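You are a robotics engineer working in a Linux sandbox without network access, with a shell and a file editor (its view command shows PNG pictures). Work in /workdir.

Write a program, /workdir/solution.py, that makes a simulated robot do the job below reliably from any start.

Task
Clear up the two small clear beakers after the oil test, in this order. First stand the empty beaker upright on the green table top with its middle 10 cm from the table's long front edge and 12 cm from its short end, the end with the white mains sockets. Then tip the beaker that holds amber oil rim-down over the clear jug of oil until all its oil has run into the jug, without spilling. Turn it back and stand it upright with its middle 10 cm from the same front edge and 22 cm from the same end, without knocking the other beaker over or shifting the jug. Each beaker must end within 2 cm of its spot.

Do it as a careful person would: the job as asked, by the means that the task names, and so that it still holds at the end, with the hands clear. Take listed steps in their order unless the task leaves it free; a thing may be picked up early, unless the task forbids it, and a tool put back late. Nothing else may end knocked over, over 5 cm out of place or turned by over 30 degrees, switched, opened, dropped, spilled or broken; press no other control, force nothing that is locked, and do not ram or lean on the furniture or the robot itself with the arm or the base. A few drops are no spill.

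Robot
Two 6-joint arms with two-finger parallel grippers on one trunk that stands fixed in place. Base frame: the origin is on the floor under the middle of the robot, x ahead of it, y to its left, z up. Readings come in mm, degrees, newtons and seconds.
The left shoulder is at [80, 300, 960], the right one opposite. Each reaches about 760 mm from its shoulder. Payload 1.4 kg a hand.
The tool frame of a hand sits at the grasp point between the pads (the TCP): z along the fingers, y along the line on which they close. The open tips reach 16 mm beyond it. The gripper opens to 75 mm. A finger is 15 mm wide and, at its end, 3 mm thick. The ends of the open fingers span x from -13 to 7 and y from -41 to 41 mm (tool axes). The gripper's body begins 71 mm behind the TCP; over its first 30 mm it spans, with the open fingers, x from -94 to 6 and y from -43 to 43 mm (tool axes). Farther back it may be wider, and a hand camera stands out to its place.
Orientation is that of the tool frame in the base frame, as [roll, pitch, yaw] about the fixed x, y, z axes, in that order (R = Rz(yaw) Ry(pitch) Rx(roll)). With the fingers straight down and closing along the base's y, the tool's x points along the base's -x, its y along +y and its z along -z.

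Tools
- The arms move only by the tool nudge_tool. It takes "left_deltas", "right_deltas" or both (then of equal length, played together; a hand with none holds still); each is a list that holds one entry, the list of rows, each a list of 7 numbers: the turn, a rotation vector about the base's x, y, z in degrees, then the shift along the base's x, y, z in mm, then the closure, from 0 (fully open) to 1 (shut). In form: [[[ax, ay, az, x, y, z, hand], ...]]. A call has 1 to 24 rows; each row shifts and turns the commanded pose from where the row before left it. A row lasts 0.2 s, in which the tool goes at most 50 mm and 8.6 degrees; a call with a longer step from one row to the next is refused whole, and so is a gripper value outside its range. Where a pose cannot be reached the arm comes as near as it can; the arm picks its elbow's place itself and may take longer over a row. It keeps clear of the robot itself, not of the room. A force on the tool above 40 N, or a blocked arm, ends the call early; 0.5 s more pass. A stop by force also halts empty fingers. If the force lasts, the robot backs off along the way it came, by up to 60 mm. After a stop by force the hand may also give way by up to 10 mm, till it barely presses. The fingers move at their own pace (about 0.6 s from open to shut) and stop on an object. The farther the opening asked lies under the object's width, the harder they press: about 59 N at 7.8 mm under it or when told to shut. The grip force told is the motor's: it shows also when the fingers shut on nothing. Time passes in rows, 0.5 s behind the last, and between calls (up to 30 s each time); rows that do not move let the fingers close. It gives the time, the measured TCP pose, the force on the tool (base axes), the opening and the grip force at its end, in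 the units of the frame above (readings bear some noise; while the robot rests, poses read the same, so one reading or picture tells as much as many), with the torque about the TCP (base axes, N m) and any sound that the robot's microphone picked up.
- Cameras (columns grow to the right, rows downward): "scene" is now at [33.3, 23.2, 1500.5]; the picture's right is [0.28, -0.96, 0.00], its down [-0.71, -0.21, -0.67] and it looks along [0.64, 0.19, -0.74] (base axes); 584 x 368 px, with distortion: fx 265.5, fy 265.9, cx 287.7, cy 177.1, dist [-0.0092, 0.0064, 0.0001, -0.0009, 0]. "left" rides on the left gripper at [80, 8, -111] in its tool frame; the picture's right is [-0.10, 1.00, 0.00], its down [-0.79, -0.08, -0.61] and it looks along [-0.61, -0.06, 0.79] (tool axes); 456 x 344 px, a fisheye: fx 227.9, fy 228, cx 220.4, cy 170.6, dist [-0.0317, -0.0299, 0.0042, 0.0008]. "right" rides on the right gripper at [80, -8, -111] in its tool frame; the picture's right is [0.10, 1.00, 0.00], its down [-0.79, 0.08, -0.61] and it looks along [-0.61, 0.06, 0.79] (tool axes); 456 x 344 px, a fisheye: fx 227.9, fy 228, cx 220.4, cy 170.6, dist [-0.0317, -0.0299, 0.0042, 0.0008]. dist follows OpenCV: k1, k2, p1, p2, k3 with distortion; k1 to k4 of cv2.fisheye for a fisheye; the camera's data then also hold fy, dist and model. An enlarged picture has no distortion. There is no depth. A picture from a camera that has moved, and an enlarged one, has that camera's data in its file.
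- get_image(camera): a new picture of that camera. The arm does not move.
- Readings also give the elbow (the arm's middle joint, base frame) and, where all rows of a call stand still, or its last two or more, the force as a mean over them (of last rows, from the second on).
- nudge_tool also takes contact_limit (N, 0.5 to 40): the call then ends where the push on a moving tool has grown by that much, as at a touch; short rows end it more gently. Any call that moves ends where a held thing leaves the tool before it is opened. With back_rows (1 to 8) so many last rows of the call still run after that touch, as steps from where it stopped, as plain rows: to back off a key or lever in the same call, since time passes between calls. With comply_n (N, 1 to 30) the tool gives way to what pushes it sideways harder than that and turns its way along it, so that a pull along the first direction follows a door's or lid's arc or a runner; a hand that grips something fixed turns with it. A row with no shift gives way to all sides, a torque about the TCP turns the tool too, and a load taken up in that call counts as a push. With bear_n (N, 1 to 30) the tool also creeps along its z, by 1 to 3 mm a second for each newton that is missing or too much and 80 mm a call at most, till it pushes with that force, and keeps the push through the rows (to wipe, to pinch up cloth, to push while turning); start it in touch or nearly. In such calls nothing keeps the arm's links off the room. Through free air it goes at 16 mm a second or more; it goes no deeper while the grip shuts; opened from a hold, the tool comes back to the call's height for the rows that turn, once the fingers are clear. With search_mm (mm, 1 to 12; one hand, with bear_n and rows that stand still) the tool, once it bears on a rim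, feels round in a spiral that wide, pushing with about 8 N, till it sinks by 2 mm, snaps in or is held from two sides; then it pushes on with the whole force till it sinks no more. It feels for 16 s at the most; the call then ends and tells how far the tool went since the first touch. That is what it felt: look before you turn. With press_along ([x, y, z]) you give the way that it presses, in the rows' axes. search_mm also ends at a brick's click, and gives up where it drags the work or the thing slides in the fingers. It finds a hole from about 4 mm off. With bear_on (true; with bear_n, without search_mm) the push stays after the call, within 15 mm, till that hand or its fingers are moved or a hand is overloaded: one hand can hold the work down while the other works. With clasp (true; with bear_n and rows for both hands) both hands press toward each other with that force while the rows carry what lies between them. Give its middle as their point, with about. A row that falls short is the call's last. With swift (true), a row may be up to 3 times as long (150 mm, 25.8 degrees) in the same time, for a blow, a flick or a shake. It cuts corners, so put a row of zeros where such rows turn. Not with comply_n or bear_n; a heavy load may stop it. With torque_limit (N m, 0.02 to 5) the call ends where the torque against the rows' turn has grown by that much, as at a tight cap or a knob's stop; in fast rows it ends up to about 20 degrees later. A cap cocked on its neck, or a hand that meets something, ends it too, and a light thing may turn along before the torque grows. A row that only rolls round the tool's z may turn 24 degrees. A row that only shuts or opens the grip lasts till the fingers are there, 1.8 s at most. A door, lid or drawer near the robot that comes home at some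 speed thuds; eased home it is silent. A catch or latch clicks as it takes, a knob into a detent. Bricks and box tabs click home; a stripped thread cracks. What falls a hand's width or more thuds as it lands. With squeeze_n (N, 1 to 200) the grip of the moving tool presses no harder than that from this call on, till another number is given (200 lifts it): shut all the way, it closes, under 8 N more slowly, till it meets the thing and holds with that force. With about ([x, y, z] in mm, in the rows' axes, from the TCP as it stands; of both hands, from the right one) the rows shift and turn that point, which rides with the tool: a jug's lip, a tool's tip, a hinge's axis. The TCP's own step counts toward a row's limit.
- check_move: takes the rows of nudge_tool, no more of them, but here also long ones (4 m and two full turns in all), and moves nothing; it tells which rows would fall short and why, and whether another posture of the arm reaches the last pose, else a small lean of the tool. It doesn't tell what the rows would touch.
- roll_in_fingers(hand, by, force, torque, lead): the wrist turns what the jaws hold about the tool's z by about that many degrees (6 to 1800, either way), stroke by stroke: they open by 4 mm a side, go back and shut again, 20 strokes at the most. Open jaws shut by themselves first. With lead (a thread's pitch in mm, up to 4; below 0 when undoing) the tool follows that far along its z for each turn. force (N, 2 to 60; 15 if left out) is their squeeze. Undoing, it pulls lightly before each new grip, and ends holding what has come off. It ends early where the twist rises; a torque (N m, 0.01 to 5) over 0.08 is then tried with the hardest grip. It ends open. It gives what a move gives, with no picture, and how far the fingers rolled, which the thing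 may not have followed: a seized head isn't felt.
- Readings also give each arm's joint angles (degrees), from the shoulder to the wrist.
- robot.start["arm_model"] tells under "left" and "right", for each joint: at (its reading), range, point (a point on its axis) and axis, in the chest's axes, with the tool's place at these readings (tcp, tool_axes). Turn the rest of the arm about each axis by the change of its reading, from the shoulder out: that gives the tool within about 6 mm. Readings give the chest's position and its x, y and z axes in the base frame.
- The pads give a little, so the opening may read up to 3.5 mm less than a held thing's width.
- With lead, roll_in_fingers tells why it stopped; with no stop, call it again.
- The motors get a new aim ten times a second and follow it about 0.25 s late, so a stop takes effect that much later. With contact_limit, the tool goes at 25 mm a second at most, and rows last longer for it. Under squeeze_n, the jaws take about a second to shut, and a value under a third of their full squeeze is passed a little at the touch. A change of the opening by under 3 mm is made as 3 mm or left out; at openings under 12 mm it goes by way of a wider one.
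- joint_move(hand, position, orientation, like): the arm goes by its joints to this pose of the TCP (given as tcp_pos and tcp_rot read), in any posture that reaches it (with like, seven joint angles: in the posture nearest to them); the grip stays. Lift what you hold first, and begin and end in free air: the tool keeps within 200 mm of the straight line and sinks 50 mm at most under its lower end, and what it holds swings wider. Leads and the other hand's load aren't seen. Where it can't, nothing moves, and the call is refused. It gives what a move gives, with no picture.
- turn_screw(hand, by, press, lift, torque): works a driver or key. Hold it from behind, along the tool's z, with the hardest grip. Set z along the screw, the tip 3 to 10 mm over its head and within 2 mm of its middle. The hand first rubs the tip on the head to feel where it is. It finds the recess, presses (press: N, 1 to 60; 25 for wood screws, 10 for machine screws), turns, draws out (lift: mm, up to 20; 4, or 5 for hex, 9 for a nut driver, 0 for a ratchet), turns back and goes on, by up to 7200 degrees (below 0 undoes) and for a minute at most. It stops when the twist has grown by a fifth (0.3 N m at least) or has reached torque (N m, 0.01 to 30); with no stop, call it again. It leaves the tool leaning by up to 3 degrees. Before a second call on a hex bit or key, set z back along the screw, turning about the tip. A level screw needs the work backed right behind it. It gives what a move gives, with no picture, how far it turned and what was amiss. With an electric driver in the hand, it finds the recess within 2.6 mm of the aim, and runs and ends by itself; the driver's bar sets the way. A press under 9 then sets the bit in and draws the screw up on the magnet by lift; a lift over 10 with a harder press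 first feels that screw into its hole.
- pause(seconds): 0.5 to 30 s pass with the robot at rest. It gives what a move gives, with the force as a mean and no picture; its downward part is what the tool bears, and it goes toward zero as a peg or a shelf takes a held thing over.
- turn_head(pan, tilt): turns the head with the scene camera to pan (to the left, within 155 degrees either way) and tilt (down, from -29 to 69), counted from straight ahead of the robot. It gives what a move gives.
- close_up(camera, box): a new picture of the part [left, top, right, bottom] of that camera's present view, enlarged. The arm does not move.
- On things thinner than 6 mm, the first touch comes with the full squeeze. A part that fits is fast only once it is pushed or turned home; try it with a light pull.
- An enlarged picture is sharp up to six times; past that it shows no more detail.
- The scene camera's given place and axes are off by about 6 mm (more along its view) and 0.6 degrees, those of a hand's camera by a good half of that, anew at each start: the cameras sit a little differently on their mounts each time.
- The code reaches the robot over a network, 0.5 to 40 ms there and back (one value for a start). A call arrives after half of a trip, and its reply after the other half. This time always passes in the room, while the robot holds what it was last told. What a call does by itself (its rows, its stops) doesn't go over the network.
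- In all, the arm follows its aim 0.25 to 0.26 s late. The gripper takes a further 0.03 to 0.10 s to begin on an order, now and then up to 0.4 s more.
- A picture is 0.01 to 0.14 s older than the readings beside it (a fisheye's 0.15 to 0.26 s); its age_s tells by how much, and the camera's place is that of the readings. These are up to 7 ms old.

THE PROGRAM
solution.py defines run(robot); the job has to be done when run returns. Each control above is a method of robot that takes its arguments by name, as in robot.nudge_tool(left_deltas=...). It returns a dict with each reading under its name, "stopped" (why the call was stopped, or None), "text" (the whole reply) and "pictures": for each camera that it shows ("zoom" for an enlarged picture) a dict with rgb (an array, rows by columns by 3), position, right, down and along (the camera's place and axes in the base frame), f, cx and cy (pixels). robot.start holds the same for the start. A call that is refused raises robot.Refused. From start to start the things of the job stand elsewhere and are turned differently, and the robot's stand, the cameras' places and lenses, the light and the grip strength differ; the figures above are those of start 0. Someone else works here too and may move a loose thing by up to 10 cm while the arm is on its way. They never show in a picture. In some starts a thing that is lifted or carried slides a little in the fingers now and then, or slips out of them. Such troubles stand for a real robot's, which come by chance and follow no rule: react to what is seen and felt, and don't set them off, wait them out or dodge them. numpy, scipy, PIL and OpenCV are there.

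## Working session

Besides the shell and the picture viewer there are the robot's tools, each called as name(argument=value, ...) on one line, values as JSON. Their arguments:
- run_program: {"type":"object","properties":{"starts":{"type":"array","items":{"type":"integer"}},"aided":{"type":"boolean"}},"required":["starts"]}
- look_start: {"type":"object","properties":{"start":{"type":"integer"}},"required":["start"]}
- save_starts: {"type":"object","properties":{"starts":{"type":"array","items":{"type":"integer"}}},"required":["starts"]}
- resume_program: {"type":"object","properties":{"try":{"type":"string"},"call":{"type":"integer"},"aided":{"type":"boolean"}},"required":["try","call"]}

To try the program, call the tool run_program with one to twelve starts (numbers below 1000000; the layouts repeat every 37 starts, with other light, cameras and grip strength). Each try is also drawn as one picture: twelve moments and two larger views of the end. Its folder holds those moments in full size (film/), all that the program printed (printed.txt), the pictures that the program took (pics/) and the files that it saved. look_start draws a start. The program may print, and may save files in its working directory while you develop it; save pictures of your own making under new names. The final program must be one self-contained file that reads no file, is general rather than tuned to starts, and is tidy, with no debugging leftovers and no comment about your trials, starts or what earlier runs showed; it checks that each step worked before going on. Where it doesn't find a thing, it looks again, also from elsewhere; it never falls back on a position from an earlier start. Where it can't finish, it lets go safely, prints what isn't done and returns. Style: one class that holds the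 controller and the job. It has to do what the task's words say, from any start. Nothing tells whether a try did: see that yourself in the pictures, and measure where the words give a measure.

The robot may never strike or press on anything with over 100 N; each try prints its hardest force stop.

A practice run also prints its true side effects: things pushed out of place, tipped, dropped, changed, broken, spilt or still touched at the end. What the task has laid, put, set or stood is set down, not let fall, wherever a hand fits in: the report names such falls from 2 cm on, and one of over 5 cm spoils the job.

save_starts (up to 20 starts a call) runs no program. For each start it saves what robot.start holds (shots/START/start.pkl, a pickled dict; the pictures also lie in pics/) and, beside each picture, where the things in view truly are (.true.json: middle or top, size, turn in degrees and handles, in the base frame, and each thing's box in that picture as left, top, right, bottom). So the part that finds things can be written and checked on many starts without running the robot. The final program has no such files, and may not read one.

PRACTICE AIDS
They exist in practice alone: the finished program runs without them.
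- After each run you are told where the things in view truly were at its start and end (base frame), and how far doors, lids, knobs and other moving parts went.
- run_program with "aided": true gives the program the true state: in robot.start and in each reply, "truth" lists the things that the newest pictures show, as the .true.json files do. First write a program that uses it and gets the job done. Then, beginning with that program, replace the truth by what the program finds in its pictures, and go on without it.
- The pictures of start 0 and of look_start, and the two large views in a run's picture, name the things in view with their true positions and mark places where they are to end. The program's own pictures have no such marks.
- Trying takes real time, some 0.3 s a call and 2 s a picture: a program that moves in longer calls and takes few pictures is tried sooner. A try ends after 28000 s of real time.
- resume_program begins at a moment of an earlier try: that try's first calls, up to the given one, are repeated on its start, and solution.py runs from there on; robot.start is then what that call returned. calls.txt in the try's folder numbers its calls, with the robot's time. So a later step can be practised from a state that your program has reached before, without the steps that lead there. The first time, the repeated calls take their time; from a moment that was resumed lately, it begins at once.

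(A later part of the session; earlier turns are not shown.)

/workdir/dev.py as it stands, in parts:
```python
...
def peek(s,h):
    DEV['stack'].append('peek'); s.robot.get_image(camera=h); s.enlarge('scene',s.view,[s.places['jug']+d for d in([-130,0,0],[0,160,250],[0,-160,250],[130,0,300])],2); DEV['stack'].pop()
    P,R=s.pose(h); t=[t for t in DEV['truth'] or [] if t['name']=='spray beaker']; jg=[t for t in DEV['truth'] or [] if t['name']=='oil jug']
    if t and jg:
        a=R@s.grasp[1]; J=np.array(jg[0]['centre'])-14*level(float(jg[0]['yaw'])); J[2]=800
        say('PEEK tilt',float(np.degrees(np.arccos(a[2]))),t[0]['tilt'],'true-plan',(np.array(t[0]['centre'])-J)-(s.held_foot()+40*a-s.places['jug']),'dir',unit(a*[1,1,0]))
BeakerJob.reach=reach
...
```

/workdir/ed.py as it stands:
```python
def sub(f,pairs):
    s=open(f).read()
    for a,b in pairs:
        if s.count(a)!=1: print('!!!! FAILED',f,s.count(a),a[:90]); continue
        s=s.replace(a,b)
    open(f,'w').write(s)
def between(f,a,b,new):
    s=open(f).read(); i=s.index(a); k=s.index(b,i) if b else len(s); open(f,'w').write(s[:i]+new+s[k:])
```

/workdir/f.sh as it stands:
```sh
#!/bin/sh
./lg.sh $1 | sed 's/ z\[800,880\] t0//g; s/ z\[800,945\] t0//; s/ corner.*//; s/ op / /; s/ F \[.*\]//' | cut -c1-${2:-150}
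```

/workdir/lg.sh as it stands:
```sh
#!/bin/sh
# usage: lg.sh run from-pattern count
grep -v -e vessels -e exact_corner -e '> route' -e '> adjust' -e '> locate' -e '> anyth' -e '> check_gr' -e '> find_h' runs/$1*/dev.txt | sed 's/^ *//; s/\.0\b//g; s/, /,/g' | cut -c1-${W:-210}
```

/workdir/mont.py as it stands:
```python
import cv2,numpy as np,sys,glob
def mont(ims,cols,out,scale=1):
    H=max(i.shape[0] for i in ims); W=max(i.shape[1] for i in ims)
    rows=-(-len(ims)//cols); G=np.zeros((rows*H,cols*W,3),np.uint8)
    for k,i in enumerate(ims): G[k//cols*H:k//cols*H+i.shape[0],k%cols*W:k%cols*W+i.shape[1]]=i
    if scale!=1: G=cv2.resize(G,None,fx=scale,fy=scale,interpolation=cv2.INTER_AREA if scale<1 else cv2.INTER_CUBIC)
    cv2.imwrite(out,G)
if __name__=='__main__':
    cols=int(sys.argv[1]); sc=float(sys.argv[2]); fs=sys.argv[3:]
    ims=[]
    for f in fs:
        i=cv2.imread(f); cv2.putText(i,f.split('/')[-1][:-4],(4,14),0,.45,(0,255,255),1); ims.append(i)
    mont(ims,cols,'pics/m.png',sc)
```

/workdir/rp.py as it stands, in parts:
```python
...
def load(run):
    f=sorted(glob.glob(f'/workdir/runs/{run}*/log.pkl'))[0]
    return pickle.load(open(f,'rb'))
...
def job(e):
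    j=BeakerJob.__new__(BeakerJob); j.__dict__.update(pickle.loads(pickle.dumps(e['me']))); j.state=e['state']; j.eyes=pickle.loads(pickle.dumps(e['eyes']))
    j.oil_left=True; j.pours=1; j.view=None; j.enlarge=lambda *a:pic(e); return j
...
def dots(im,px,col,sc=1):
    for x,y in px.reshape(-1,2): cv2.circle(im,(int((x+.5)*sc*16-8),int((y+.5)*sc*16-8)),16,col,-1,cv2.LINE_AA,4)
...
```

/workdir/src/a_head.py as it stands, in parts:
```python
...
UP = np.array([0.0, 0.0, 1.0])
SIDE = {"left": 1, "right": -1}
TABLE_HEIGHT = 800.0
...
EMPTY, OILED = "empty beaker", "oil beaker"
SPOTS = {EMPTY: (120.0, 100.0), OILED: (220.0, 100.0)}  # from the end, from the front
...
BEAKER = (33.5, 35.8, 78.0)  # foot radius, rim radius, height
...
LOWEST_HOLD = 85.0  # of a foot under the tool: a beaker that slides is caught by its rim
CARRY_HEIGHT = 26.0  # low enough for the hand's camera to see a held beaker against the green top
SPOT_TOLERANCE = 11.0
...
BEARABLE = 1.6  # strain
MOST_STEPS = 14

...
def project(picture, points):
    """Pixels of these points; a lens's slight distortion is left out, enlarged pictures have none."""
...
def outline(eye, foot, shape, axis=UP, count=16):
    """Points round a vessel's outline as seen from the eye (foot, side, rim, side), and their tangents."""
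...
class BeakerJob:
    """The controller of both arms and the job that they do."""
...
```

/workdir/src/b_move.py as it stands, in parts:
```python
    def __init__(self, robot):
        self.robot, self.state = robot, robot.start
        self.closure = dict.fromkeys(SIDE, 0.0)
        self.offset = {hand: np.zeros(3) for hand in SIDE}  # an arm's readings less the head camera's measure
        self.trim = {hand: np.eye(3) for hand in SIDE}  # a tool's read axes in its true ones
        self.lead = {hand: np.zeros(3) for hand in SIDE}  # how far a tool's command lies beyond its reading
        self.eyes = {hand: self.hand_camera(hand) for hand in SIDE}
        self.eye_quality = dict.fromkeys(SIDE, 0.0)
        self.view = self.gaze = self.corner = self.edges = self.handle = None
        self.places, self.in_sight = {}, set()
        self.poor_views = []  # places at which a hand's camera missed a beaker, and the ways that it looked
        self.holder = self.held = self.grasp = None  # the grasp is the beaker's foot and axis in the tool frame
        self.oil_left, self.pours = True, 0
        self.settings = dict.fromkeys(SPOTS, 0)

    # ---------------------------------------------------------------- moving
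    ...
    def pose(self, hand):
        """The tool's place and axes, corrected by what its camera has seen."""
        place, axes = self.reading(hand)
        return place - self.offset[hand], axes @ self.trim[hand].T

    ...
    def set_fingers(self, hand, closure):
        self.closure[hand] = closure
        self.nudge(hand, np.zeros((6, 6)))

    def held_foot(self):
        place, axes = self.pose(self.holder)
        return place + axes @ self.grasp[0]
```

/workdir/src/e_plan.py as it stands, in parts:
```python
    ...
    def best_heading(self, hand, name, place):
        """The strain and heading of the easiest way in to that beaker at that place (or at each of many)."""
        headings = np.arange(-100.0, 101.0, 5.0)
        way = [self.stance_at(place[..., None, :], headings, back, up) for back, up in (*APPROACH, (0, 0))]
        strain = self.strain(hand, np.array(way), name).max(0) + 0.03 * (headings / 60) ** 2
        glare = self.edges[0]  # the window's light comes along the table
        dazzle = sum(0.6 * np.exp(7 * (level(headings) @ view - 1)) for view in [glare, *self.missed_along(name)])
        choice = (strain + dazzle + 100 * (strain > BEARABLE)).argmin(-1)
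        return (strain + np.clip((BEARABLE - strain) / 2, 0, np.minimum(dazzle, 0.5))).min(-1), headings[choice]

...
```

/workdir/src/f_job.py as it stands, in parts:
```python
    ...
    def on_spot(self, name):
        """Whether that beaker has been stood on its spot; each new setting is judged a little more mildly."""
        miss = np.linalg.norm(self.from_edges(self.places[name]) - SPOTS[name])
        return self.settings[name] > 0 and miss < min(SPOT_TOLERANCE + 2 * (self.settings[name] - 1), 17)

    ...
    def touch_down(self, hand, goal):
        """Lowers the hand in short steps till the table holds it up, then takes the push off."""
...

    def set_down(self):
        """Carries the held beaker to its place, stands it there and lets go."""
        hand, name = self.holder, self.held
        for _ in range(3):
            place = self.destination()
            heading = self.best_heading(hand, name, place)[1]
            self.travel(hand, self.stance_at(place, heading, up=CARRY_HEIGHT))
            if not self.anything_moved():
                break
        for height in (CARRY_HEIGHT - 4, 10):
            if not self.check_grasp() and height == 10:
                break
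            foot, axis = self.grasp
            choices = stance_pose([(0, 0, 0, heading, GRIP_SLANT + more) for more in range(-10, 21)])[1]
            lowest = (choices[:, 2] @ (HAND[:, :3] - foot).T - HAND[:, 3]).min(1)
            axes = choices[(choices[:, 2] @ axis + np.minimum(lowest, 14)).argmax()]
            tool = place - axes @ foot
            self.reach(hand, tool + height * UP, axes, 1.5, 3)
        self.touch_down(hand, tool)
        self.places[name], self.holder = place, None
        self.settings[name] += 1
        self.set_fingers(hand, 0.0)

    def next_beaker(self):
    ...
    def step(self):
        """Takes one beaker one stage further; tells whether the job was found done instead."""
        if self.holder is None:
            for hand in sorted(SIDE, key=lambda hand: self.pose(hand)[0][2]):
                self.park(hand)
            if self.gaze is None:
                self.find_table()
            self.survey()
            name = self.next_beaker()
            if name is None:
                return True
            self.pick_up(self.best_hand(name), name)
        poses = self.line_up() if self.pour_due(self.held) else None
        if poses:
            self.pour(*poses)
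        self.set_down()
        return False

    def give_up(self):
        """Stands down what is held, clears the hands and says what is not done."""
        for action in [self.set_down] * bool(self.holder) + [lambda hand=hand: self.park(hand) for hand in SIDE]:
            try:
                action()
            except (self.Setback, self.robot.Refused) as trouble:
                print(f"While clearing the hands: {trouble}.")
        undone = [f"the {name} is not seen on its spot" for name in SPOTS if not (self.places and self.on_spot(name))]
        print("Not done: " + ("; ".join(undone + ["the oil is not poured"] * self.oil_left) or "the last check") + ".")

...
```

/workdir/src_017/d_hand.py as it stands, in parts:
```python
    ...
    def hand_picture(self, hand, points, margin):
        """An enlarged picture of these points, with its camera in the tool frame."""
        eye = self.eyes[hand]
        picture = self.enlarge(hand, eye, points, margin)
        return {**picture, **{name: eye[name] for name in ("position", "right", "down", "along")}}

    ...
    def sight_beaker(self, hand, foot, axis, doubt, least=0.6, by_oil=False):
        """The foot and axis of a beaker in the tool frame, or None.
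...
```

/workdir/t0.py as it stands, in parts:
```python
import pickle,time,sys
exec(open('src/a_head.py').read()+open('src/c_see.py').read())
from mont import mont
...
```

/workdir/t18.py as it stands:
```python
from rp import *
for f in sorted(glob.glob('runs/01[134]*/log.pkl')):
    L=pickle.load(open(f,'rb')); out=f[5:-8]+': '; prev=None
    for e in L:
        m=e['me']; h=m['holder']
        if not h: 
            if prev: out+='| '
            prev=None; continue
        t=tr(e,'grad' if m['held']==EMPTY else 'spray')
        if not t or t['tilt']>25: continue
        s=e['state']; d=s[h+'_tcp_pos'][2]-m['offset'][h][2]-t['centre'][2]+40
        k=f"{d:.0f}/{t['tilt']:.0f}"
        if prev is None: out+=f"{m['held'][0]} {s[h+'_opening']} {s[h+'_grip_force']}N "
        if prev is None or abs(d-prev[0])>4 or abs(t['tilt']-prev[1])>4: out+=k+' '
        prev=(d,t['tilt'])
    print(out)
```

```bash
cd /workdir; python3 ev.py 021 | cut -c1-110; for s in 125 132 133; do ./f.sh 021_start$s 150 | grep -B4 'RAISE' | grep -v -e RAISE -e adjust -e '^--'| cut -c1-110; echo; done; grep -h '!!' runs/021*/dev.txt | cut -c1-250; grep -h PEEK runs/021*/dev.txt | sed 's/^ *PEEK tilt//; s/true-plan//'; sed -i "s#glob.glob('runs/01\[134\]\*/log.pkl')#sum([glob.glob(f'runs/{a}*/log.pkl') for a in sys.argv[1:]],[])#; s/ {s\[h+'_opening'\]} {s\[h+'_grip_force'\]}N / /" t18.py; python3 t18.py 019 020 021 | sed 's/^0//; s/_start/_/'
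```

```text
021  122 L11 end  6.4  5.1 | re seen[ 3 -4] true[ 4 -5] | lo seen[-3 -2] true[-5 -1]
021  123 L12 end  3.0  2.2 | re seen[1 0] true[3 0] | lo seen[-4  2] true[-2  1]
021  124 L13 end  4.5  5.7 | re seen[2 5] true[2 4] | lo seen[-2  3] true[-4  4]
021  125 L14 end  3.0  9.2 | re seen[-3  1] true[-3  0] | lo seen[-5 -7] true[-6 -7]
021  126 L15 end  6.1  6.0 | re seen[-2  7] true[-1  6] | lo seen[ 0 -5] true[ 0 -6]
021  127 L16 end  5.0 12.5 | re seen[2 1] true[4 3] | lo seen[ 8 -5] true[11 -6]
021  128 L17 end  4.2  2.2 | re seen[-5 -3] true[-3 -3] | lo seen[-5  2] true[-2  1]
021  129 L18 end  2.8  2.2 | le seen[2 2] true[2 2] | lo seen[-2  2] true[-2  1]
021  130 L19 end  5.7  7.2 | re seen[2 3] true[4 4] | lo seen[1 6] true[4 6]
021  131 L20 end  7.0  5.0 | re seen[-2  7] true[0 7] | lo seen[-4  3] true[-3  4]
021  132 L21 end  6.7  4.2 | re seen[ 5 -3] true[ 6 -3] | lo seen[-4  4] true[-3  3]
021  133 L22 end  6.4  7.1 | re seen[-3  6] true[-4  5] | lo seen[-5  0] true[-7 -1]
G seen-goal [0.3 1.8] [2.9 3.8] seen-true [-0.9  0.2] [0.9 1. ]
S seen-goal [-2.1  0.2] [3.5 3.9] seen-true [-0.5  0.3] [1.9 0.8]
# 7 right G[554,-53] S[473,127] O[482,306]
. r 2 [-2.4,-1.8,-8.3] -> [458.5,-26.1,910.9] 74.90 t 17.90
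# 8 right G[554,-53] S[473,127] O[482,306]

< anything_moved False j[441.7,263.4][577,115.4] o[425.7,67.7][381.2,101.8] e[447.5,-93.9][219.7,125.5]
# 7 left G[455,-99] S[432,61] O[457,263]
# 8 left G[455,-99] S[432,61] O[457,263]

# 7 right G[477,144] S[453,241] O[510,399]
. r 2 [-2,-0.1,-9.2] -> [435.2,64.6,912.1] 74.90 t 19.20
# 8 right G[477,144] S[453,241] O[510,399]
# 14 right G[477,144] S[453,241] O[510,399]
. r 2 [-0.7,0.4,-7.8] -> [384.1,103,910.1] 74.90 t 38.50
# 15 right G[477,144] S[453,241] O[510,399]

 139.07 138  [5.2, -6.9, 3.8] dir [0.16, -0.99, -0.0]
 131.69 134  [-2.5, 1.2, -0.8] dir [0.17, -0.98, -0.0]
 129.71 132  [-0.5, 4.6, 4.4] dir [0.62, 0.79, -0.0]
 131.15 132  [-8.0, 1.8, -0.4] dir [0.11, 0.99, -0.0]
 135.35 136  [4.9, 1.2, 1.0] dir [0.09, -1.0, -0.0]
 135.62 140  [10.5, 3.3, 13.0] dir [0.07, 1.0, -0.0]
 134.55 135  [7.0, -7.0, 7.4] dir [-0.09, -1.0, -0.0]
 135.78 134  [7.0, -3.0, -1.1] dir [0.51, -0.86, -0.0]
 135.74 135  [1.7, -4.3, -5.9] dir [-0.25, -0.97, -0.0]
 135.45 135  [-6.1, -10.4, -0.3] dir [-0.18, -0.98, -0.0]
 139.25 139  [10.6, -11.7, 0.5] dir [-0.1, -1.0, -0.0]
 128.46 130  [4.5, 4.0, -1.0] dir [0.31, -0.95, -0.0]
19_100: e 53/0 | o 51/0 53/1 | 
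19_103: e 53/1 | o 55/1 | 
19_105: e 57/7 56/4 | o 54/0 45/7 54/9 | 
19_107: e 56/0 | o 54/1 40/8 52/6 | 
19_108: e 52/0 | 
19_109: e 54/0 | o 54/1 | 
19_110: e 54/0 | o 53/1 47/7 56/4 | 
19_62: e 66/1 | e 53/0 | e 54/0 | o 54/1 58/6 50/2 | 
19_90: e 54/1 49/2 | o 54/1 80/7 82/1 | o 54/1 74/4 74/1 | o 54/1 51/8 | 
19_95: e 53/0 | o 51/1 | 
20_108: e 55/0 | o 53/1 | o 52/0 43/4 | 
20_111: e 54/1 | o 55/1 | 
20_112: e 54/0 | o 54/1 69/5 79/10 79/4 | 
20_113: e 55/0 50/5 | o 55/0 50/2 | 
20_114: e 55/0 | o 53/1 46/3 | 
20_115: e 54/0 49/2 | o 55/0 89/1 | o 55/0 | 
20_116: e 54/0 | o 56/1 60/4 | 
20_117: e 52/0 44/4 | o 53/0 48/4 58/2 | 
20_118: e 56/0 | o 55/0 61/4 | 
20_119: e 57/0 | e 53/0 | o 52/1 | 
20_120: e 55/0 | o 56/1 45/6 | 
20_121: e 54/0 50/2 | o 57/1 61/2 | 
21_122: e 53/0 | o 55/1 52/7 62/5 | 
21_123: e 52/1 | o 50/0 54/5 | 
21_124: e 57/1 | o 54/0 50/3 | 
21_125: e 54/0 | o 56/0 | 
21_126: e 54/0 | o 55/1 51/3 | 
21_127: e 56/0 51/3 | o 72/1 70/7 | 
21_128: e 56/0 53/6 | o 55/1 46/5 55/2 | 
21_129: e 54/1 | o 54/1 48/6 | 
21_130: e 52/1 | o 53/1 54/1 | 
21_131: e 53/1 | o 51/0 | 
21_132: e 54/0 | o 66/0 76/9 | 
21_133: e 61/1 46/6 | o 53/0 48/2 52/1 | 
```

```bash
cd /workdir; cat > t24.py <<'E'
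from rp import *
ims=[]
for a in sys.argv[1:]:
    run,i=a.split('#'); e=load(run)[int(i)]; j=job(e); h=e['cam']; P,R=j.pose(h)
    n=min((EMPTY,OILED),key=lambda n:np.linalg.norm(j.places[n]-P-100*R[:,2]))
    r=j.sight_beaker(h,(j.places[n]-P)@R,UP@R,(45,45,40,4,8),0.0); ok=j.sight_beaker(h,(j.places[n]-P)@R,UP@R,(45,45,40,4,8),0.6) is not None
    print(a,n,'in sight',j.in_sight,'accepted',ok,'jump',P+R@r[0]-j.places[n],'offset',j.offset[h])
    p=j.hand_picture(h,None,0); im=p['rgb'][...,::-1].copy(); dots(im,project(p,outline(p['position'],r[0],BEAKER,r[1],14)[0]),(0,0,255)); ims.append(cv2.resize(im[::-1,::-1],None,fx=.6,fy=.6))
mont(ims,4,'pics/m.png',1)
E
python3 t24.py 021_start132#8 021_start133#15 020_start111#23 019_start62#66
```

```text
021_start132#8 empty beaker in sight {'jug', 'oil beaker'} accepted True jump [ -2.2 -30.3  14.8] offset [0. 0. 0.]
021_start133#15 empty beaker in sight {'jug', 'oil beaker'} accepted True jump [-8.1 27.3 17.3] offset [0. 0. 0.]
020_start111#23 oil beaker in sight {'jug', 'empty beaker'} accepted True jump [-19.4 -26.   -5.8] offset [0. 0. 0.]
019_start62#66 oil beaker in sight {'jug', 'empty beaker'} accepted True jump [-18.3 -29.2  -2.1] offset [0. 0. 0.]
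```

View /workdir/pics/m.png

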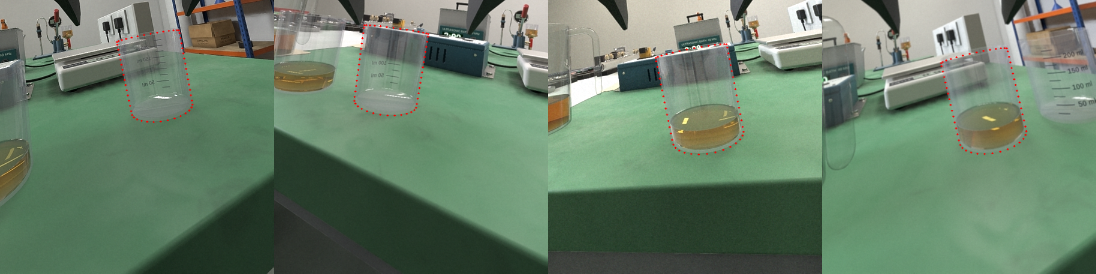

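```bash
cd /workdir; python3 - <<'E'
from ed import *
sub('src/a_head.py',[
("CARRY_HEIGHT = 26.0  # low enough for the hand's camera to see a held beaker against the green top","CARRY_HEIGHT = 26.0  # a beaker has not far to fall, and the hand's camera sees it against the green top"),
("MOST_STEPS = 14","MOST_STEPS = 20"),
])
sub('src/e_plan.py',[("glare = self.edges[0]  # the window's light comes along the table","glare = self.edges[0]  # seen that way, the top shines")])
sub('src/f_job.py',[
("""        self.touch_down(hand, tool)
        self.places[name], self.holder = place, None
        self.settings[name] += 1
        self.set_fingers(hand, 0.0)
""","""        self.let_go(tool)
"""),
('''    def set_down(self):
''','''    def let_go(self, goal):
        """Opens the fingers once the table bears the held beaker, with the tool at about that place."""
        hand = self.holder
        self.touch_down(hand, goal)
        self.places[self.held], self.holder = self.held_foot() * (1, 1, 0) + TABLE_HEIGHT * UP, None
        self.settings[self.held] += 1
        self.set_fingers(hand, 0.0)

    def set_down(self):
'''),
])
between('src/f_job.py','    def give_up(self):',None,'''    def attempt(self, action, *arguments):
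        """Tells whether the action went through, and prints why if it did not."""
        try:
            action(*arguments)
        except (self.Setback, self.robot.Refused, np.linalg.LinAlgError) as trouble:
            print(f"Setback: {trouble}.")
            self.troubles.append(str(trouble))
            return False
        return True

    def give_up(self):
        """Stands down what is held, clears the hands and says what is not done."""
        if self.holder:
            self.attempt(self.set_down)
        if self.holder:
            self.attempt(self.let_go, self.pose(self.holder)[0] - (self.held_foot()[2] - TABLE_HEIGHT) * UP)
        undone = [f"the {name} is not seen on its spot" for name in SPOTS if not (self.places and self.on_spot(name))]
        undone += ["the oil is not poured"] * self.oil_left
        for hand in SIDE:
            if hand == self.holder or not self.attempt(self.park, hand):
                undone.append(f"the {hand} hand is not clear")
        print(f"Not done: {'; '.join(undone) or 'the last check'}.")

    def run(self):
        for _ in range(MOST_STEPS):
            if self.attempt(self.step):
                self.troubles.clear()
            elif self.troubles.count(self.troubles[-1]) >= MOST_REPEATS:
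                break
            if self.done:
                print("Done: the oil is poured and both beakers stand on their spots.")
                return
        self.give_up()


def run(robot):
    BeakerJob(robot).run()
''')
sub('src/f_job.py',[
('"""Takes one beaker one stage further; tells whether the job was found done instead."""','"""Takes one beaker one stage further, or finds the job done."""'),
("""            if name is None:
                return True
""","""            if name is None:
                self.done = True
                return
"""),
("""        self.set_down()
        return False
""","""        self.set_down()
"""),
])
sub('src/a_head.py',[("MOST_STEPS = 20","MOST_STEPS = 20\nMOST_REPEATS = 5  # of one setback")])
sub('src/b_move.py',[("""        self.settings = dict.fromkeys(SPOTS, 0)
""","""        self.settings = dict.fromkeys(SPOTS, 0)  # how often each beaker has been stood down
        self.troubles, self.done = [], False  # the setbacks since the last step that went through
""")])
E
./mk.sh final; awk 'length>120{print FNR": "length}' solution.py; python3 - <<'E'
import re,ast
s=open('/workdir/solution.py').read()
names=set(re.findall(r'^([A-Z_]+)\b',s,re.M))|set(re.findall(r'def (\w+)',s))|set(re.findall(r'self\.(\w+)',s))
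print([n for n in names if len(re.findall(r'\b'+n+r'\b',s))<2])
E
python3 -m pyflakes solution.py 2>&1 | head; grep -n '#' solution.py | cut -c1-150 | sed 's/.*#/#/' | tr '\n' ' '
```

```text
1018 solution.py
['__init__']
python3.13: No module named pyflakes
# the green is seen to end that far under the top # from the end, from the front # along the front edge, and back to the instruments # foot radius, rim radius, height # foot and sides as seen from near: from, radius, height # radius, height # body, handle and spout: toward the handle, radius # match of an outline from which a thing counts as found # of a foot under the tool: a beaker that slides is caught by its rim # a beaker has not far to fall, and the hand's camera sees it against the green top # behind and above the grip # heights for an empty hand and a loaded one # least and most # no oil runs out before it # for ever farther jugs: the aim's shift, the gap over the rim # of the jug's middle # strain # of one setback # The left arm: its root, its links, its wrist in the tool frame, and the ranges of its joints after the first. # front and top of the room that the arms leave round the trunk's deck # Balls (x, y, z, radius) in the tool frame that cover the open hand, its wrist, its camera and that camera's sight. # an arm's readings less the head camera's measure # a tool's read axes in its true ones # how far a tool's command lies beyond its reading # places at which a hand's camera missed a beaker, and the ways that it looked # the grasp is the beaker's foot and axis in the tool frame # how often each beaker has been stood down # the setbacks since the last step that went through # ---------------------------------------------------------------- moving # ----------------------------------------------------------------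 the head's camera # a thing that is partly hidden seems a little shifted # ---------------------------------------------------------------- the hands' cameras # ---------------------------------------------------------------- planning # seen that way, the top shines # steeper fingers spare the wrist when the hand is high and near # ---------------------------------------------------------------- the job # a beaker slides downward only; the rest was misjudged 
```

run_program(starts=[1022,1023,1024,1025,1026,1027,1028,1029,1030,1031,1032,1033])

```text
start 1022: the program ran to its end; ended at 168 s after 116 calls; force stops 0; side effects: none; picture: runs/022_start1022/film.png
truly, at the start (base frame, mm): graduated beaker middle [506.0, 108.0, 840.0], turned 158.0 degrees; green table top top [500.0, 50.0, 800.0], turned -90.0 degrees; spray beaker middle [484.0, 210.0, 840.0], turned -95.0 degrees; oil jug middle [528.0, 362.0, 872.0], turned -162.0 degrees; tare key middle [688.0, -146.0, 842.0], slid to -0.0 (shut 0.0, open 2.0); parts scale middle [772.0, -100.0, 829.0], turned -90.0 degrees; socket latch button middle [750.0, 285.0, 883.0], slid to -0.0 (shut 0.0, open 4.0)
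truly, at the end (base frame, mm): graduated beaker middle [475.0, -195.0, 840.0], turned 134.0 degrees; green table top top [500.0, 50.0, 800.0], turned -90.0 degrees; spray beaker middle [472.0, -98.0, 840.0], turned 170.0 degrees; oil jug middle [528.0, 362.0, 872.0], turned -162.0 degrees
truly, parts that move: tare key slides from 0 (shut) to 2 (open) mm: -0 at the start, -0 to -0 on the way, -0 at the end; socket latch button slides from 0 (shut) to 4 (open) mm: -0 at the start, -0 to -0 on the way, -0 at the end; power key slides from 0 (shut) to 2 (open) mm: -0 at the start, -0 to -0 on the way, -0 at the end; test key slides from 0 (shut) to 2 (open) mm: -0 at the start, -0 to -0 on the way, -0 at the end; ohm key slides from 0 (shut) to 2 (open) mm: -0 at the start, -0 to -0 on the way, -0 at the end
Done: the oil is poured and both beakers stand on their spots.

start 1023: the program ran to its end; ended at 163 s after 111 calls; force stops 0; side effects: none; picture: runs/022_start1023/film.png
truly, at the start (base frame, mm): graduated beaker middle [590.0, -66.0, 840.0], turned -110.0 degrees; green table top top [600.0, 50.0, 800.0], turned -90.0 degrees; spray beaker middle [570.0, 37.0, 840.0], turned -90.0 degrees; oil jug middle [593.0, 204.0, 872.0], turned 13.0 degrees
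truly, at the end (base frame, mm): graduated beaker middle [582.0, -201.0, 840.0], turned -131.0 degrees; green table top top [600.0, 50.0, 800.0], turned -90.0 degrees; spray beaker middle [582.0, -108.0, 840.0], turned -164.0 degrees; oil jug middle [593.0, 204.0, 872.0], turned 13.0 degrees
truly, parts that move: tare key slides from 0 (shut) to 2 (open) mm: -0 at the start, -0 to -0 on the way, -0 at the end; power key slides from 0 (shut) to 2 (open) mm: -0 at the start, -0 to -0 on the way, -0 at the end; test key slides from 0 (shut) to 2 (open) mm: -0 at the start, -0 to -0 on the way, -0 at the end; ohm key slides from 0 (shut) to 2 (open) mm: -0 at the start, -0 to -0 on the way, -0 at the end; socket latch button slides from 0 (shut) to 4 (open) mm: -0 at the start, -0 to -0 on the way, -0 at the end
Done: the oil is poured and both beakers stand on their spots.

start 1024: the program ran to its end; ended at 166 s after 116 calls; force stops 0; side effects: none; picture: runs/022_start1024/film.png
truly, at the start (base frame, mm): graduated beaker middle [500.0, -211.0, 840.0], turned -90.0 degrees; green table top top [450.0, 50.0, 800.0], turned -90.0 degrees; spray beaker middle [445.0, -107.0, 840.0], turned -72.0 degrees; oil jug middle [459.0, 83.0, 872.0], turned -123.0 degrees; tare key middle [638.0, -146.0, 842.0], slid to -0.0 (shut 0.0, open 2.0); socket latch button middle [700.0, 285.0, 883.0], slid to -0.0 (shut 0.0, open 4.0); test key middle [708.0, 161.0, 863.0], slid to -0.0 (shut 0.0, open 2.0); power key middle [708.0, 106.0, 863.0], slid to -0.0 (shut 0.0, open 2.0); parts scale middle [722.0, -100.0, 829.0], turned -90.0 degrees; ohm key middle [757.0, 132.0, 863.0], slid to -0.0 (shut 0.0, open 2.0)
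truly, at the end (base frame, mm): graduated beaker middle [432.0, -196.0, 840.0], turned -73.0 degrees; green table top top [450.0, 50.0, 800.0], turned -90.0 degrees; spray beaker middle [433.0, -99.0, 840.0], turned -69.0 degrees; oil jug middle [459.0, 83.0, 872.0], turned -123.0 degrees
truly, parts that move: tare key slides from 0 (shut) to 2 (open) mm: -0 at the start, -0 to -0 on the way, -0 at the end; socket latch button slides from 0 (shut) to 4 (open) mm: -0 at the start, -0 to -0 on the way, -0 at the end; test key slides from 0 (shut) to 2 (open) mm: -0 at the start, -0 to -0 on the way, -0 at the end; power key slides from 0 (shut) to 2 (open) mm: -0 at the start, -0 to -0 on the way, -0 at the end; ohm key slides from 0 (shut) to 2 (open) mm: -0 at the start, -0 to -0 on the way, -0 at the end
Done: the oil is poured and both beakers stand on their spots.

start 1025: the program ran to its end; ended at 156 s after 105 calls; force stops 0; side effects: none; picture: runs/022_start1025/film.png
truly, at the start (base frame, mm): graduated beaker middle [507.0, -260.0, 840.0], turned 164.0 degrees; green table top top [450.0, 0.0, 800.0], turned -90.0 degrees; spray beaker middle [423.0, -84.0, 840.0], turned -172.0 degrees; oil jug middle [484.0, 129.0, 872.0], turned 50.0 degrees; tare key middle [638.0, -196.0, 842.0], slid to -0.0 (shut 0.0, open 2.0); socket latch button middle [700.0, 235.0, 883.0], slid to -0.0 (shut 0.0, open 4.0); parts scale middle [722.0, -150.0, 829.0], turned -90.0 degrees; test key middle [708.0, 111.0, 863.0], slid to -0.0 (shut 0.0, open 2.0); power key middle [708.0, 56.0, 863.0], slid to -0.0 (shut 0.0, open 2.0); ohm key middle [757.0, 82.0, 863.0], slid to -0.0 (shut 0.0, open 2.0)
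truly, at the end (base frame, mm): graduated beaker middle [437.0, -250.0, 840.0], turned 151.0 degrees; green table top top [450.0, 0.0, 800.0], turned -90.0 degrees; spray beaker middle [430.0, -146.0, 840.0], turned 165.0 degrees; oil jug middle [484.0, 129.0, 872.0], turned 50.0 degrees
truly, parts that move: tare key slides from 0 (shut) to 2 (open) mm: -0 at the start, -0 to -0 on the way, -0 at the end; socket latch button slides from 0 (shut) to 4 (open) mm: -0 at the start, -0 to -0 on the way, -0 at the end; test key slides from 0 (shut) to 2 (open) mm: -0 at the start, -0 to -0 on the way, -0 at the end; power key slides from 0 (shut) to 2 (open) mm: -0 at the start, -0 to -0 on the way, -0 at the end; ohm key slides from 0 (shut) to 2 (open) mm: -0 at the start, -0 to -0 on the way, -0 at the end
Done: the oil is poured and both beakers stand on their spots.

start 1026: the program ran to its end; ended at 164 s after 112 calls; force stops 0; side effects: none; picture: runs/022_start1026/film.png
truly, at the start (base frame, mm): graduated beaker middle [558.0, 9.0, 840.0], turned -167.0 degrees; green table top top [500.0, 0.0, 800.0], turned -90.0 degrees; spray beaker middle [463.0, 212.0, 840.0], turned -81.0 degrees; oil jug middle [510.0, 365.0, 872.0], turned -90.0 degrees; tare key middle [688.0, -196.0, 842.0], slid to -0.0 (shut 0.0, open 2.0); parts scale middle [772.0, -150.0, 829.0], turned -90.0 degrees
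truly, at the end (base frame, mm): graduated beaker middle [479.0, -248.0, 840.0], turned 177.0 degrees; green table top top [500.0, 0.0, 800.0], turned -90.0 degrees; spray beaker middle [475.0, -150.0, 840.0], turned -175.0 degrees; oil jug middle [510.0, 365.0, 872.0], turned -90.0 degrees
truly, parts that move: tare key slides from 0 (shut) to 2 (open) mm: -0 at the start, -0 to -0 on the way, -0 at the end; power key slides from 0 (shut) to 2 (open) mm: -0 at the start, -0 to -0 on the way, -0 at the end; test key slides from 0 (shut) to 2 (open) mm: -0 at the start, -0 to -0 on the way, -0 at the end; ohm key slides from 0 (shut) to 2 (open) mm: -0 at the start, -0 to -0 on the way, -0 at the end; socket latch button slides from 0 (shut) to 4 (open) mm: -0 at the start, -0 to -0 on the way, -0 at the end
Done: the oil is poured and both beakers stand on their spots.

start 1027: the program ran to its end; ended at 162 s after 111 calls; force stops 0; side effects: none; picture: runs/022_start1027/film.png
truly, at the start (base frame, mm): graduated beaker middle [526.0, -90.0, 840.0], turned -166.0 degrees; green table top top [500.0, -50.0, 800.0], turned -90.0 degrees; spray beaker middle [492.0, 27.0, 840.0], turned -107.0 degrees; oil jug middle [507.0, 278.0, 872.0], turned -174.0 degrees; tare key middle [688.0, -246.0, 842.0], slid to -0.0 (shut 0.0, open 2.0); parts scale middle [772.0, -200.0, 829.0], turned -90.0 degrees
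truly, at the end (base frame, mm): graduated beaker middle [480.0, -297.0, 840.0], turned 147.0 degrees; green table top top [500.0, -50.0, 800.0], turned -90.0 degrees; spray beaker middle [477.0, -203.0, 840.0], turned -168.0 degrees; oil jug middle [507.0, 278.0, 872.0], turned -174.0 degrees
truly, parts that move: tare key slides from 0 (shut) to 2 (open) mm: -0 at the start, -0 to -0 on the way, -0 at the end; power key slides from 0 (shut) to 2 (open) mm: -0 at the start, -0 to -0 on the way, -0 at the end; test key slides from 0 (shut) to 2 (open) mm: -0 at the start, -0 to -0 on the way, -0 at the end; ohm key slides from 0 (shut) to 2 (open) mm: -0 at the start, -0 to -0 on the way, -0 at the end; socket latch button slides from 0 (shut) to 4 (open) mm: -0 at the start, -0 to -0 on the way, -0 at the end
Done: the oil is poured and both beakers stand on their spots.

start 1028: the program ran to its end; ended at 173 s after 120 calls; force stops 0; side effects: none; picture: runs/022_start1028/film.png
truly, at the start (base frame, mm): graduated beaker middle [503.0, -108.0, 840.0], turned -143.0 degrees; green table top top [450.0, 0.0, 800.0], turned -90.0 degrees; spray beaker middle [471.0, 14.0, 840.0], turned -110.0 degrees; oil jug middle [523.0, 202.0, 872.0], turned 144.0 degrees; tare key middle [638.0, -196.0, 842.0], slid to -0.0 (shut 0.0, open 2.0); parts scale middle [722.0, -150.0, 829.0], turned -90.0 degrees; socket latch button middle [700.0, 235.0, 883.0], slid to -0.0 (shut 0.0, open 4.0); test key middle [708.0, 111.0, 863.0], slid to -0.0 (shut 0.0, open 2.0)
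truly, at the end (base frame, mm): graduated beaker middle [432.0, -250.0, 840.0], turned 162.0 degrees; green table top top [450.0, 0.0, 800.0], turned -90.0 degrees; spray beaker middle [436.0, -157.0, 840.0], turned -175.0 degrees; oil jug middle [523.0, 202.0, 872.0], turned 144.0 degrees
truly, parts that move: tare key slides from 0 (shut) to 2 (open) mm: -0 at the start, -0 to -0 on the way, -0 at the end; socket latch button slides from 0 (shut) to 4 (open) mm: -0 at the start, -0 to -0 on the way, -0 at the end; test key slides from 0 (shut) to 2 (open) mm: -0 at the start, -0 to -0 on the way, -0 at the end; power key slides from 0 (shut) to 2 (open) mm: -0 at the start, -0 to -0 on the way, -0 at the end; ohm key slides from 0 (shut) to 2 (open) mm: -0 at the start, -0 to -0 on the way, -0 at the end
Done: the oil is poured and both beakers stand on their spots.

start 1029: the program ran to its end; ended at 184 s after 125 calls; force stops 0; side effects: none; picture: runs/022_start1029/film.png
truly, at the start (base frame, mm): graduated beaker middle [437.0, -95.0, 840.0], turned -58.0 degrees; green table top top [530.0, 35.0, 800.0], turned -135.0 degrees; spray beaker middle [464.0, 37.0, 840.0], turned -130.0 degrees; oil jug middle [628.0, 133.0, 872.0], turned -170.0 degrees; tare key middle [525.0, -236.0, 842.0], slid to -0.0 (shut 0.0, open 2.0); parts scale middle [616.0, -263.0, 829.0], turned -135.0 degrees; lead tester plug middle [680.0, -536.0, 910.0], turned 135.0 degrees; lead tester cord middle [751.0, -389.0, 812.0]; power key middle [752.0, -107.0, 863.0], slid to -0.0 (shut 0.0, open 2.0)
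truly, at the end (base frame, mm): graduated beaker middle [339.0, -133.0, 840.0], turned -70.0 degrees; green table top top [530.0, 35.0, 800.0], turned -135.0 degrees; spray beaker middle [410.0, -55.0, 840.0], turned 158.0 degrees; oil jug middle [628.0, 133.0, 872.0], turned -170.0 degrees
truly, parts that move: tare key slides from 0 (shut) to 2 (open) mm: -0 at the start, -0 to -0 on the way, -0 at the end; power key slides from 0 (shut) to 2 (open) mm: -0 at the start, -0 to -0 on the way, -0 at the end; ohm key slides from 0 (shut) to 2 (open) mm: -0 at the start, -0 to -0 on the way, -0 at the end; test key slides from 0 (shut) to 2 (open) mm: -0 at the start, -0 to -0 on the way, -0 at the end; socket latch button slides from 0 (shut) to 4 (open) mm: -0 at the start, -0 to -0 on the way, -0 at the end
Setback: the hand's camera does not show the empty beaker where it should be.
Done: the oil is poured and both beakers stand on their spots.

start 1030: the program ran to its end; ended at 167 s after 115 calls; force stops 0; side effects: none; picture: runs/022_start1030/film.png
truly, at the start (base frame, mm): graduated beaker middle [551.0, -138.0, 840.0], turned -143.0 degrees; green table top top [500.0, 50.0, 800.0], turned -90.0 degrees; spray beaker middle [481.0, 14.0, 840.0], turned 20.0 degrees; oil jug middle [519.0, 251.0, 872.0], turned 95.0 degrees; tare key middle [688.0, -146.0, 842.0], slid to -0.0 (shut 0.0, open 2.0); parts scale middle [772.0, -100.0, 829.0], turned -90.0 degrees; socket latch button middle [750.0, 285.0, 883.0], slid to -0.0 (shut 0.0, open 4.0)
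truly, at the end (base frame, mm): graduated beaker middle [486.0, -201.0, 840.0], turned -168.0 degrees; green table top top [500.0, 50.0, 800.0], turned -90.0 degrees; spray beaker middle [485.0, -108.0, 840.0], turned -47.0 degrees; oil jug middle [519.0, 251.0, 872.0], turned 95.0 degrees
truly, parts that move: tare key slides from 0 (shut) to 2 (open) mm: -0 at the start, -0 to -0 on the way, -0 at the end; socket latch button slides from 0 (shut) to 4 (open) mm: -0 at the start, -0 to -0 on the way, -0 at the end; power key slides from 0 (shut) to 2 (open) mm: -0 at the start, -0 to -0 on the way, -0 at the end; test key slides from 0 (shut) to 2 (open) mm: -0 at the start, -0 to -0 on the way, -0 at the end; ohm key slides from 0 (shut) to 2 (open) mm: -0 at the start, -0 to -0 on the way, -0 at the end
Done: the oil is poured and both beakers stand on their spots.

start 1031: the program ran to its end; ended at 184 s after 122 calls; force stops 0; side effects: none; picture: runs/022_start1031/film.png
truly, at the start (base frame, mm): graduated beaker middle [532.0, -35.0, 840.0], turned -70.0 degrees; green table top top [530.0, -35.0, 800.0], turned -135.0 degrees; spray beaker middle [611.0, 88.0, 840.0], turned -135.0 degrees; oil jug middle [755.0, 198.0, 872.0], turned 37.0 degrees; tare key middle [525.0, -307.0, 842.0], slid to -0.0 (shut 0.0, open 2.0); parts scale middle [616.0, -334.0, 829.0], turned -135.0 degrees; power key middle [752.0, -178.0, 863.0], slid to -0.0 (shut 0.0, open 2.0); lead tester cord middle [751.0, -460.0, 812.0]; lead tester plug middle [680.0, -607.0, 910.0], turned 135.0 degrees; ohm key middle [805.0, -194.0, 863.0], slid to -0.0 (shut 0.0, open 2.0); test key middle [791.0, -139.0, 863.0], slid to -0.0 (shut 0.0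, open 2.0)
truly, at the end (base frame, mm): graduated beaker middle [345.0, -202.0, 840.0], turned -108.0 degrees; green table top top [530.0, -35.0, 800.0], turned -135.0 degrees; spray beaker middle [417.0, -132.0, 840.0], turned 153.0 degrees; oil jug middle [755.0, 198.0, 872.0], turned 37.0 degrees; tare key middle [525.0, -307.0, 842.0], slid to -0.0 (shut 0.0, open 2.0)
truly, parts that move: tare key slides from 0 (shut) to 2 (open) mm: -0 at the start, -0 to -0 on the way, -0 at the end; power key slides from 0 (shut) to 2 (open) mm: -0 at the start, -0 to -0 on the way, -0 at the end; ohm key slides from 0 (shut) to 2 (open) mm: -0 at the start, -0 to -0 on the way, -0 at the end; test key slides from 0 (shut) to 2 (open) mm: -0 at the start, -0 to -0 on the way, -0 at the end; socket latch button slides from 0 (shut) to 4 (open) mm: -0 at the start, -0 to -0 on the way, -0 at the end
Setback: the hand's camera does not show the empty beaker where it should be.
Done: the oil is poured and both beakers stand on their spots.

start 1032: the program ran to its end; ended at 303 s after 233 calls; force stops 0; side effects: none; picture: runs/022_start1032/film.png
truly, at the start (base frame, mm): graduated beaker middle [448.0, -174.0, 840.0], turned 131.0 degrees; green table top top [450.0, 0.0, 800.0], turned -90.0 degrees; spray beaker middle [406.0, -31.0, 840.0], turned -89.0 degrees; oil jug middle [465.0, 198.0, 872.0], turned -16.0 degrees; socket latch button middle [700.0, 235.0, 883.0], slid to -0.0 (shut 0.0, open 4.0); parts scale middle [722.0, -150.0, 829.0], turned -90.0 degrees; test key middle [708.0, 111.0, 863.0], slid to -0.0 (shut 0.0, open 2.0)
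truly, at the end (base frame, mm): graduated beaker middle [436.0, -254.0, 840.0], turned 104.0 degrees; green table top top [450.0, 0.0, 800.0], turned -90.0 degrees; spray beaker middle [433.0, -154.0, 840.0], turned -97.0 degrees; oil jug middle [465.0, 198.0, 872.0], turned -16.0 degrees
truly, parts that move: socket latch button slides from 0 (shut) to 4 (open) mm: -0 at the start, -0 to -0 on the way, -0 at the end; test key slides from 0 (shut) to 2 (open) mm: -0 at the start, -0 to -0 on the way, -0 at the end; tare key slides from 0 (shut) to 2 (open) mm: -0 at the start, -0 to -0 on the way, -0 at the end; power key slides from 0 (shut) to 2 (open) mm: -0 at the start, -0 to -0 on the way, -0 at the end; ohm key slides from 0 (shut) to 2 (open) mm: -0 at the start, -0 to -0 on the way, -0 at the end
Done: the oil is poured and both beakers stand on their spots.

start 1033: the program ran to its end; ended at 291 s after 233 calls; force stops 0; side effects: none; picture: runs/022_start1033/film.png
truly, at the start (base frame, mm): graduated beaker middle [608.0, -57.0, 840.0], turned -60.0 degrees; green table top top [600.0, -50.0, 800.0], turned -90.0 degrees; spray beaker middle [554.0, 98.0, 840.0], turned 39.0 degrees; oil jug middle [601.0, 254.0, 872.0], turned 12.0 degrees; tare key middle [788.0, -246.0, 842.0], slid to -0.0 (shut 0.0, open 2.0)
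truly, at the end (base frame, mm): graduated beaker middle [584.0, -302.0, 840.0], turned -55.0 degrees; green table top top [600.0, -50.0, 800.0], turned -90.0 degrees; spray beaker middle [582.0, -207.0, 840.0], turned -39.0 degrees; oil jug middle [601.0, 254.0, 872.0], turned 12.0 degrees
truly, parts that move: tare key slides from 0 (shut) to 2 (open) mm: -0 at the start, -0 to -0 on the way, -0 at the end; power key slides from 0 (shut) to 2 (open) mm: -0 at the start, -0 to -0 on the way, -0 at the end; test key slides from 0 (shut) to 2 (open) mm: -0 at the start, -0 to -0 on the way, -0 at the end; socket latch button slides from 0 (shut) to 4 (open) mm: -0 at the start, -0 to -0 on the way, -0 at the end; ohm key slides from 0 (shut) to 2 (open) mm: -0 at the start, -0 to -0 on the way, -0 at the end
Done: the oil is poured and both beakers stand on their spots.
```

```bash
cd /workdir && ls runs | tail -15 && md5sum solution.py && wc -l solution.py && ls runs/022_start1032 && ls && grep -n "def layout" -A30 kin.py | head -60
```

```text
021_start131
021_start132
021_start133
022_start1022
022_start1023
022_start1024
022_start1025
022_start1026
022_start1027
022_start1028
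022_start1029
022_start1030
022_start1031
022_start1032
022_start1033
8eafd7c7777e8ce908b8e3bca1125821  solution.py
1018 solution.py
calls.txt
film
film.png
pics
printed.txt
solution.py
__pycache__
base.py
dev.py
ed.py
ev.py
f.sh
kin.py
lg.sh
lst.py
mk.sh
mont.py
pics
rp.py
runs
shots
sol_017.py
solution.py
src
src_013
src_017
start0
surveys.pkl
t0.py
t1.py
t10.py
t11.py
t12.py
t13.py
t14.py
t15.py
t16.py
t17.py
t18.py
t19.py
t2.py
t20.py
t21.py
t22.py
t23.py
t24.py
t3.py
t4.py
t5.py
t6.py
t7.py
t8.py
t9.py
tiles.pkl
v1.py
v2.py
v3.py
v4.py
v5.py
21:def layout(i):
22-    T={}
23-    for c in ('left','right','scene'):
24-        for t in json.load(open(f'/workdir/shots/{i%37}/pics/000_{c}.true.json'))['things']: T[t['name']]=t
25-    t=T['green table top']; a=np.radians(t['yaw']); u=-np.array([np.cos(a),np.sin(a),0]); v=np.array([u[1],-u[0],0])
26-    c=np.array(t['top'])-370*u-120*v
27-    j=T['oil jug']; a=np.radians(j['yaw'])
28-    f=lambda p:np.array([p[0],p[1],800.])
29-    return dict(G=f(T['graduated beaker']['centre']),S=f(T['spray beaker']['centre']),J=f(j['centre'])-20*np.array([np.cos(a),np.sin(a),0]),jyaw=j['yaw'],corner=c,u=u,v=v,gG=c+120*u+100*v,gS=c+220*u+100*v)
30-if __name__=='__main__':
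31-    for P,R in [([480,-100,1080],toolR(20,30)),([480,-100,1080],toolR(20,0,90)),([450,0,1100],toolR(80,0,45))]:
32-        print(ik(-1,np.array(P,float),R))
33-    th=35
34-    def up(side,P,psi): return margin(*ik(side,P+[0,0,45],np.array([toolR(a,th) for a in psi])))
35-    psi=np.arange(-120,121,5)
36-    RS=np.array([toolR(a,th) for a in psi]); 
37-    for i in range(37):
38-        L=layout(i); out=f'{i:2d} '
39-        for side in(1,-1):
40-            out+='  L ' if side>0 else '  R '
41-            for k in('G','gG','S','gS'):
42-                m=margin(*ik(side,L[k]+[0,0,55],RS)); ok=psi[m>6]
43-                out+=f'{k}[{ok.min():4d},{ok.max():4d}] ' if len(ok) else f'{k}[   -,   -] '
44-            for lams in((50,-50),(70,-70)):
45-                best=0
46-                for lam in lams:
47-                    d=np.array([np.cos(np.radians(lam)),np.sin(np.radians(lam)),0]); ax=np.cross([0,0,1],d)
48-                    lip=35*d+[0,0,35]; Z=Rot.from_euler('z',np.arange(-180,180,5),degrees=True).as_matrix()
49-                    reach=np.ones(len(Z),bool)
50-                    for phi in range(30,181,5):
51-                        B=Z@rv(ax*phi); R=B@toolR(0,th)
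```

```bash
cd /workdir && for d in runs/022_*; do echo "== $d"; cat $d/printed.txt | tail -20; done
```

```text
== runs/022_start1022
Done: the oil is poured and both beakers stand on their spots.
== runs/022_start1023
Done: the oil is poured and both beakers stand on their spots.
== runs/022_start1024
Done: the oil is poured and both beakers stand on their spots.
== runs/022_start1025
Done: the oil is poured and both beakers stand on their spots.
== runs/022_start1026
Done: the oil is poured and both beakers stand on their spots.
== runs/022_start1027
Done: the oil is poured and both beakers stand on their spots.
== runs/022_start1028
Done: the oil is poured and both beakers stand on their spots.
== runs/022_start1029
Setback: the hand's camera does not show the empty beaker where it should be.
Done: the oil is poured and both beakers stand on their spots.
== runs/022_start1030
Done: the oil is poured and both beakers stand on their spots.
== runs/022_start1031
Setback: the hand's camera does not show the empty beaker where it should be.
Done: the oil is poured and both beakers stand on their spots.
== runs/022_start1032
Done: the oil is poured and both beakers stand on their spots.
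== runs/022_start1033
Done: the oil is poured and both beakers stand on their spots.
```

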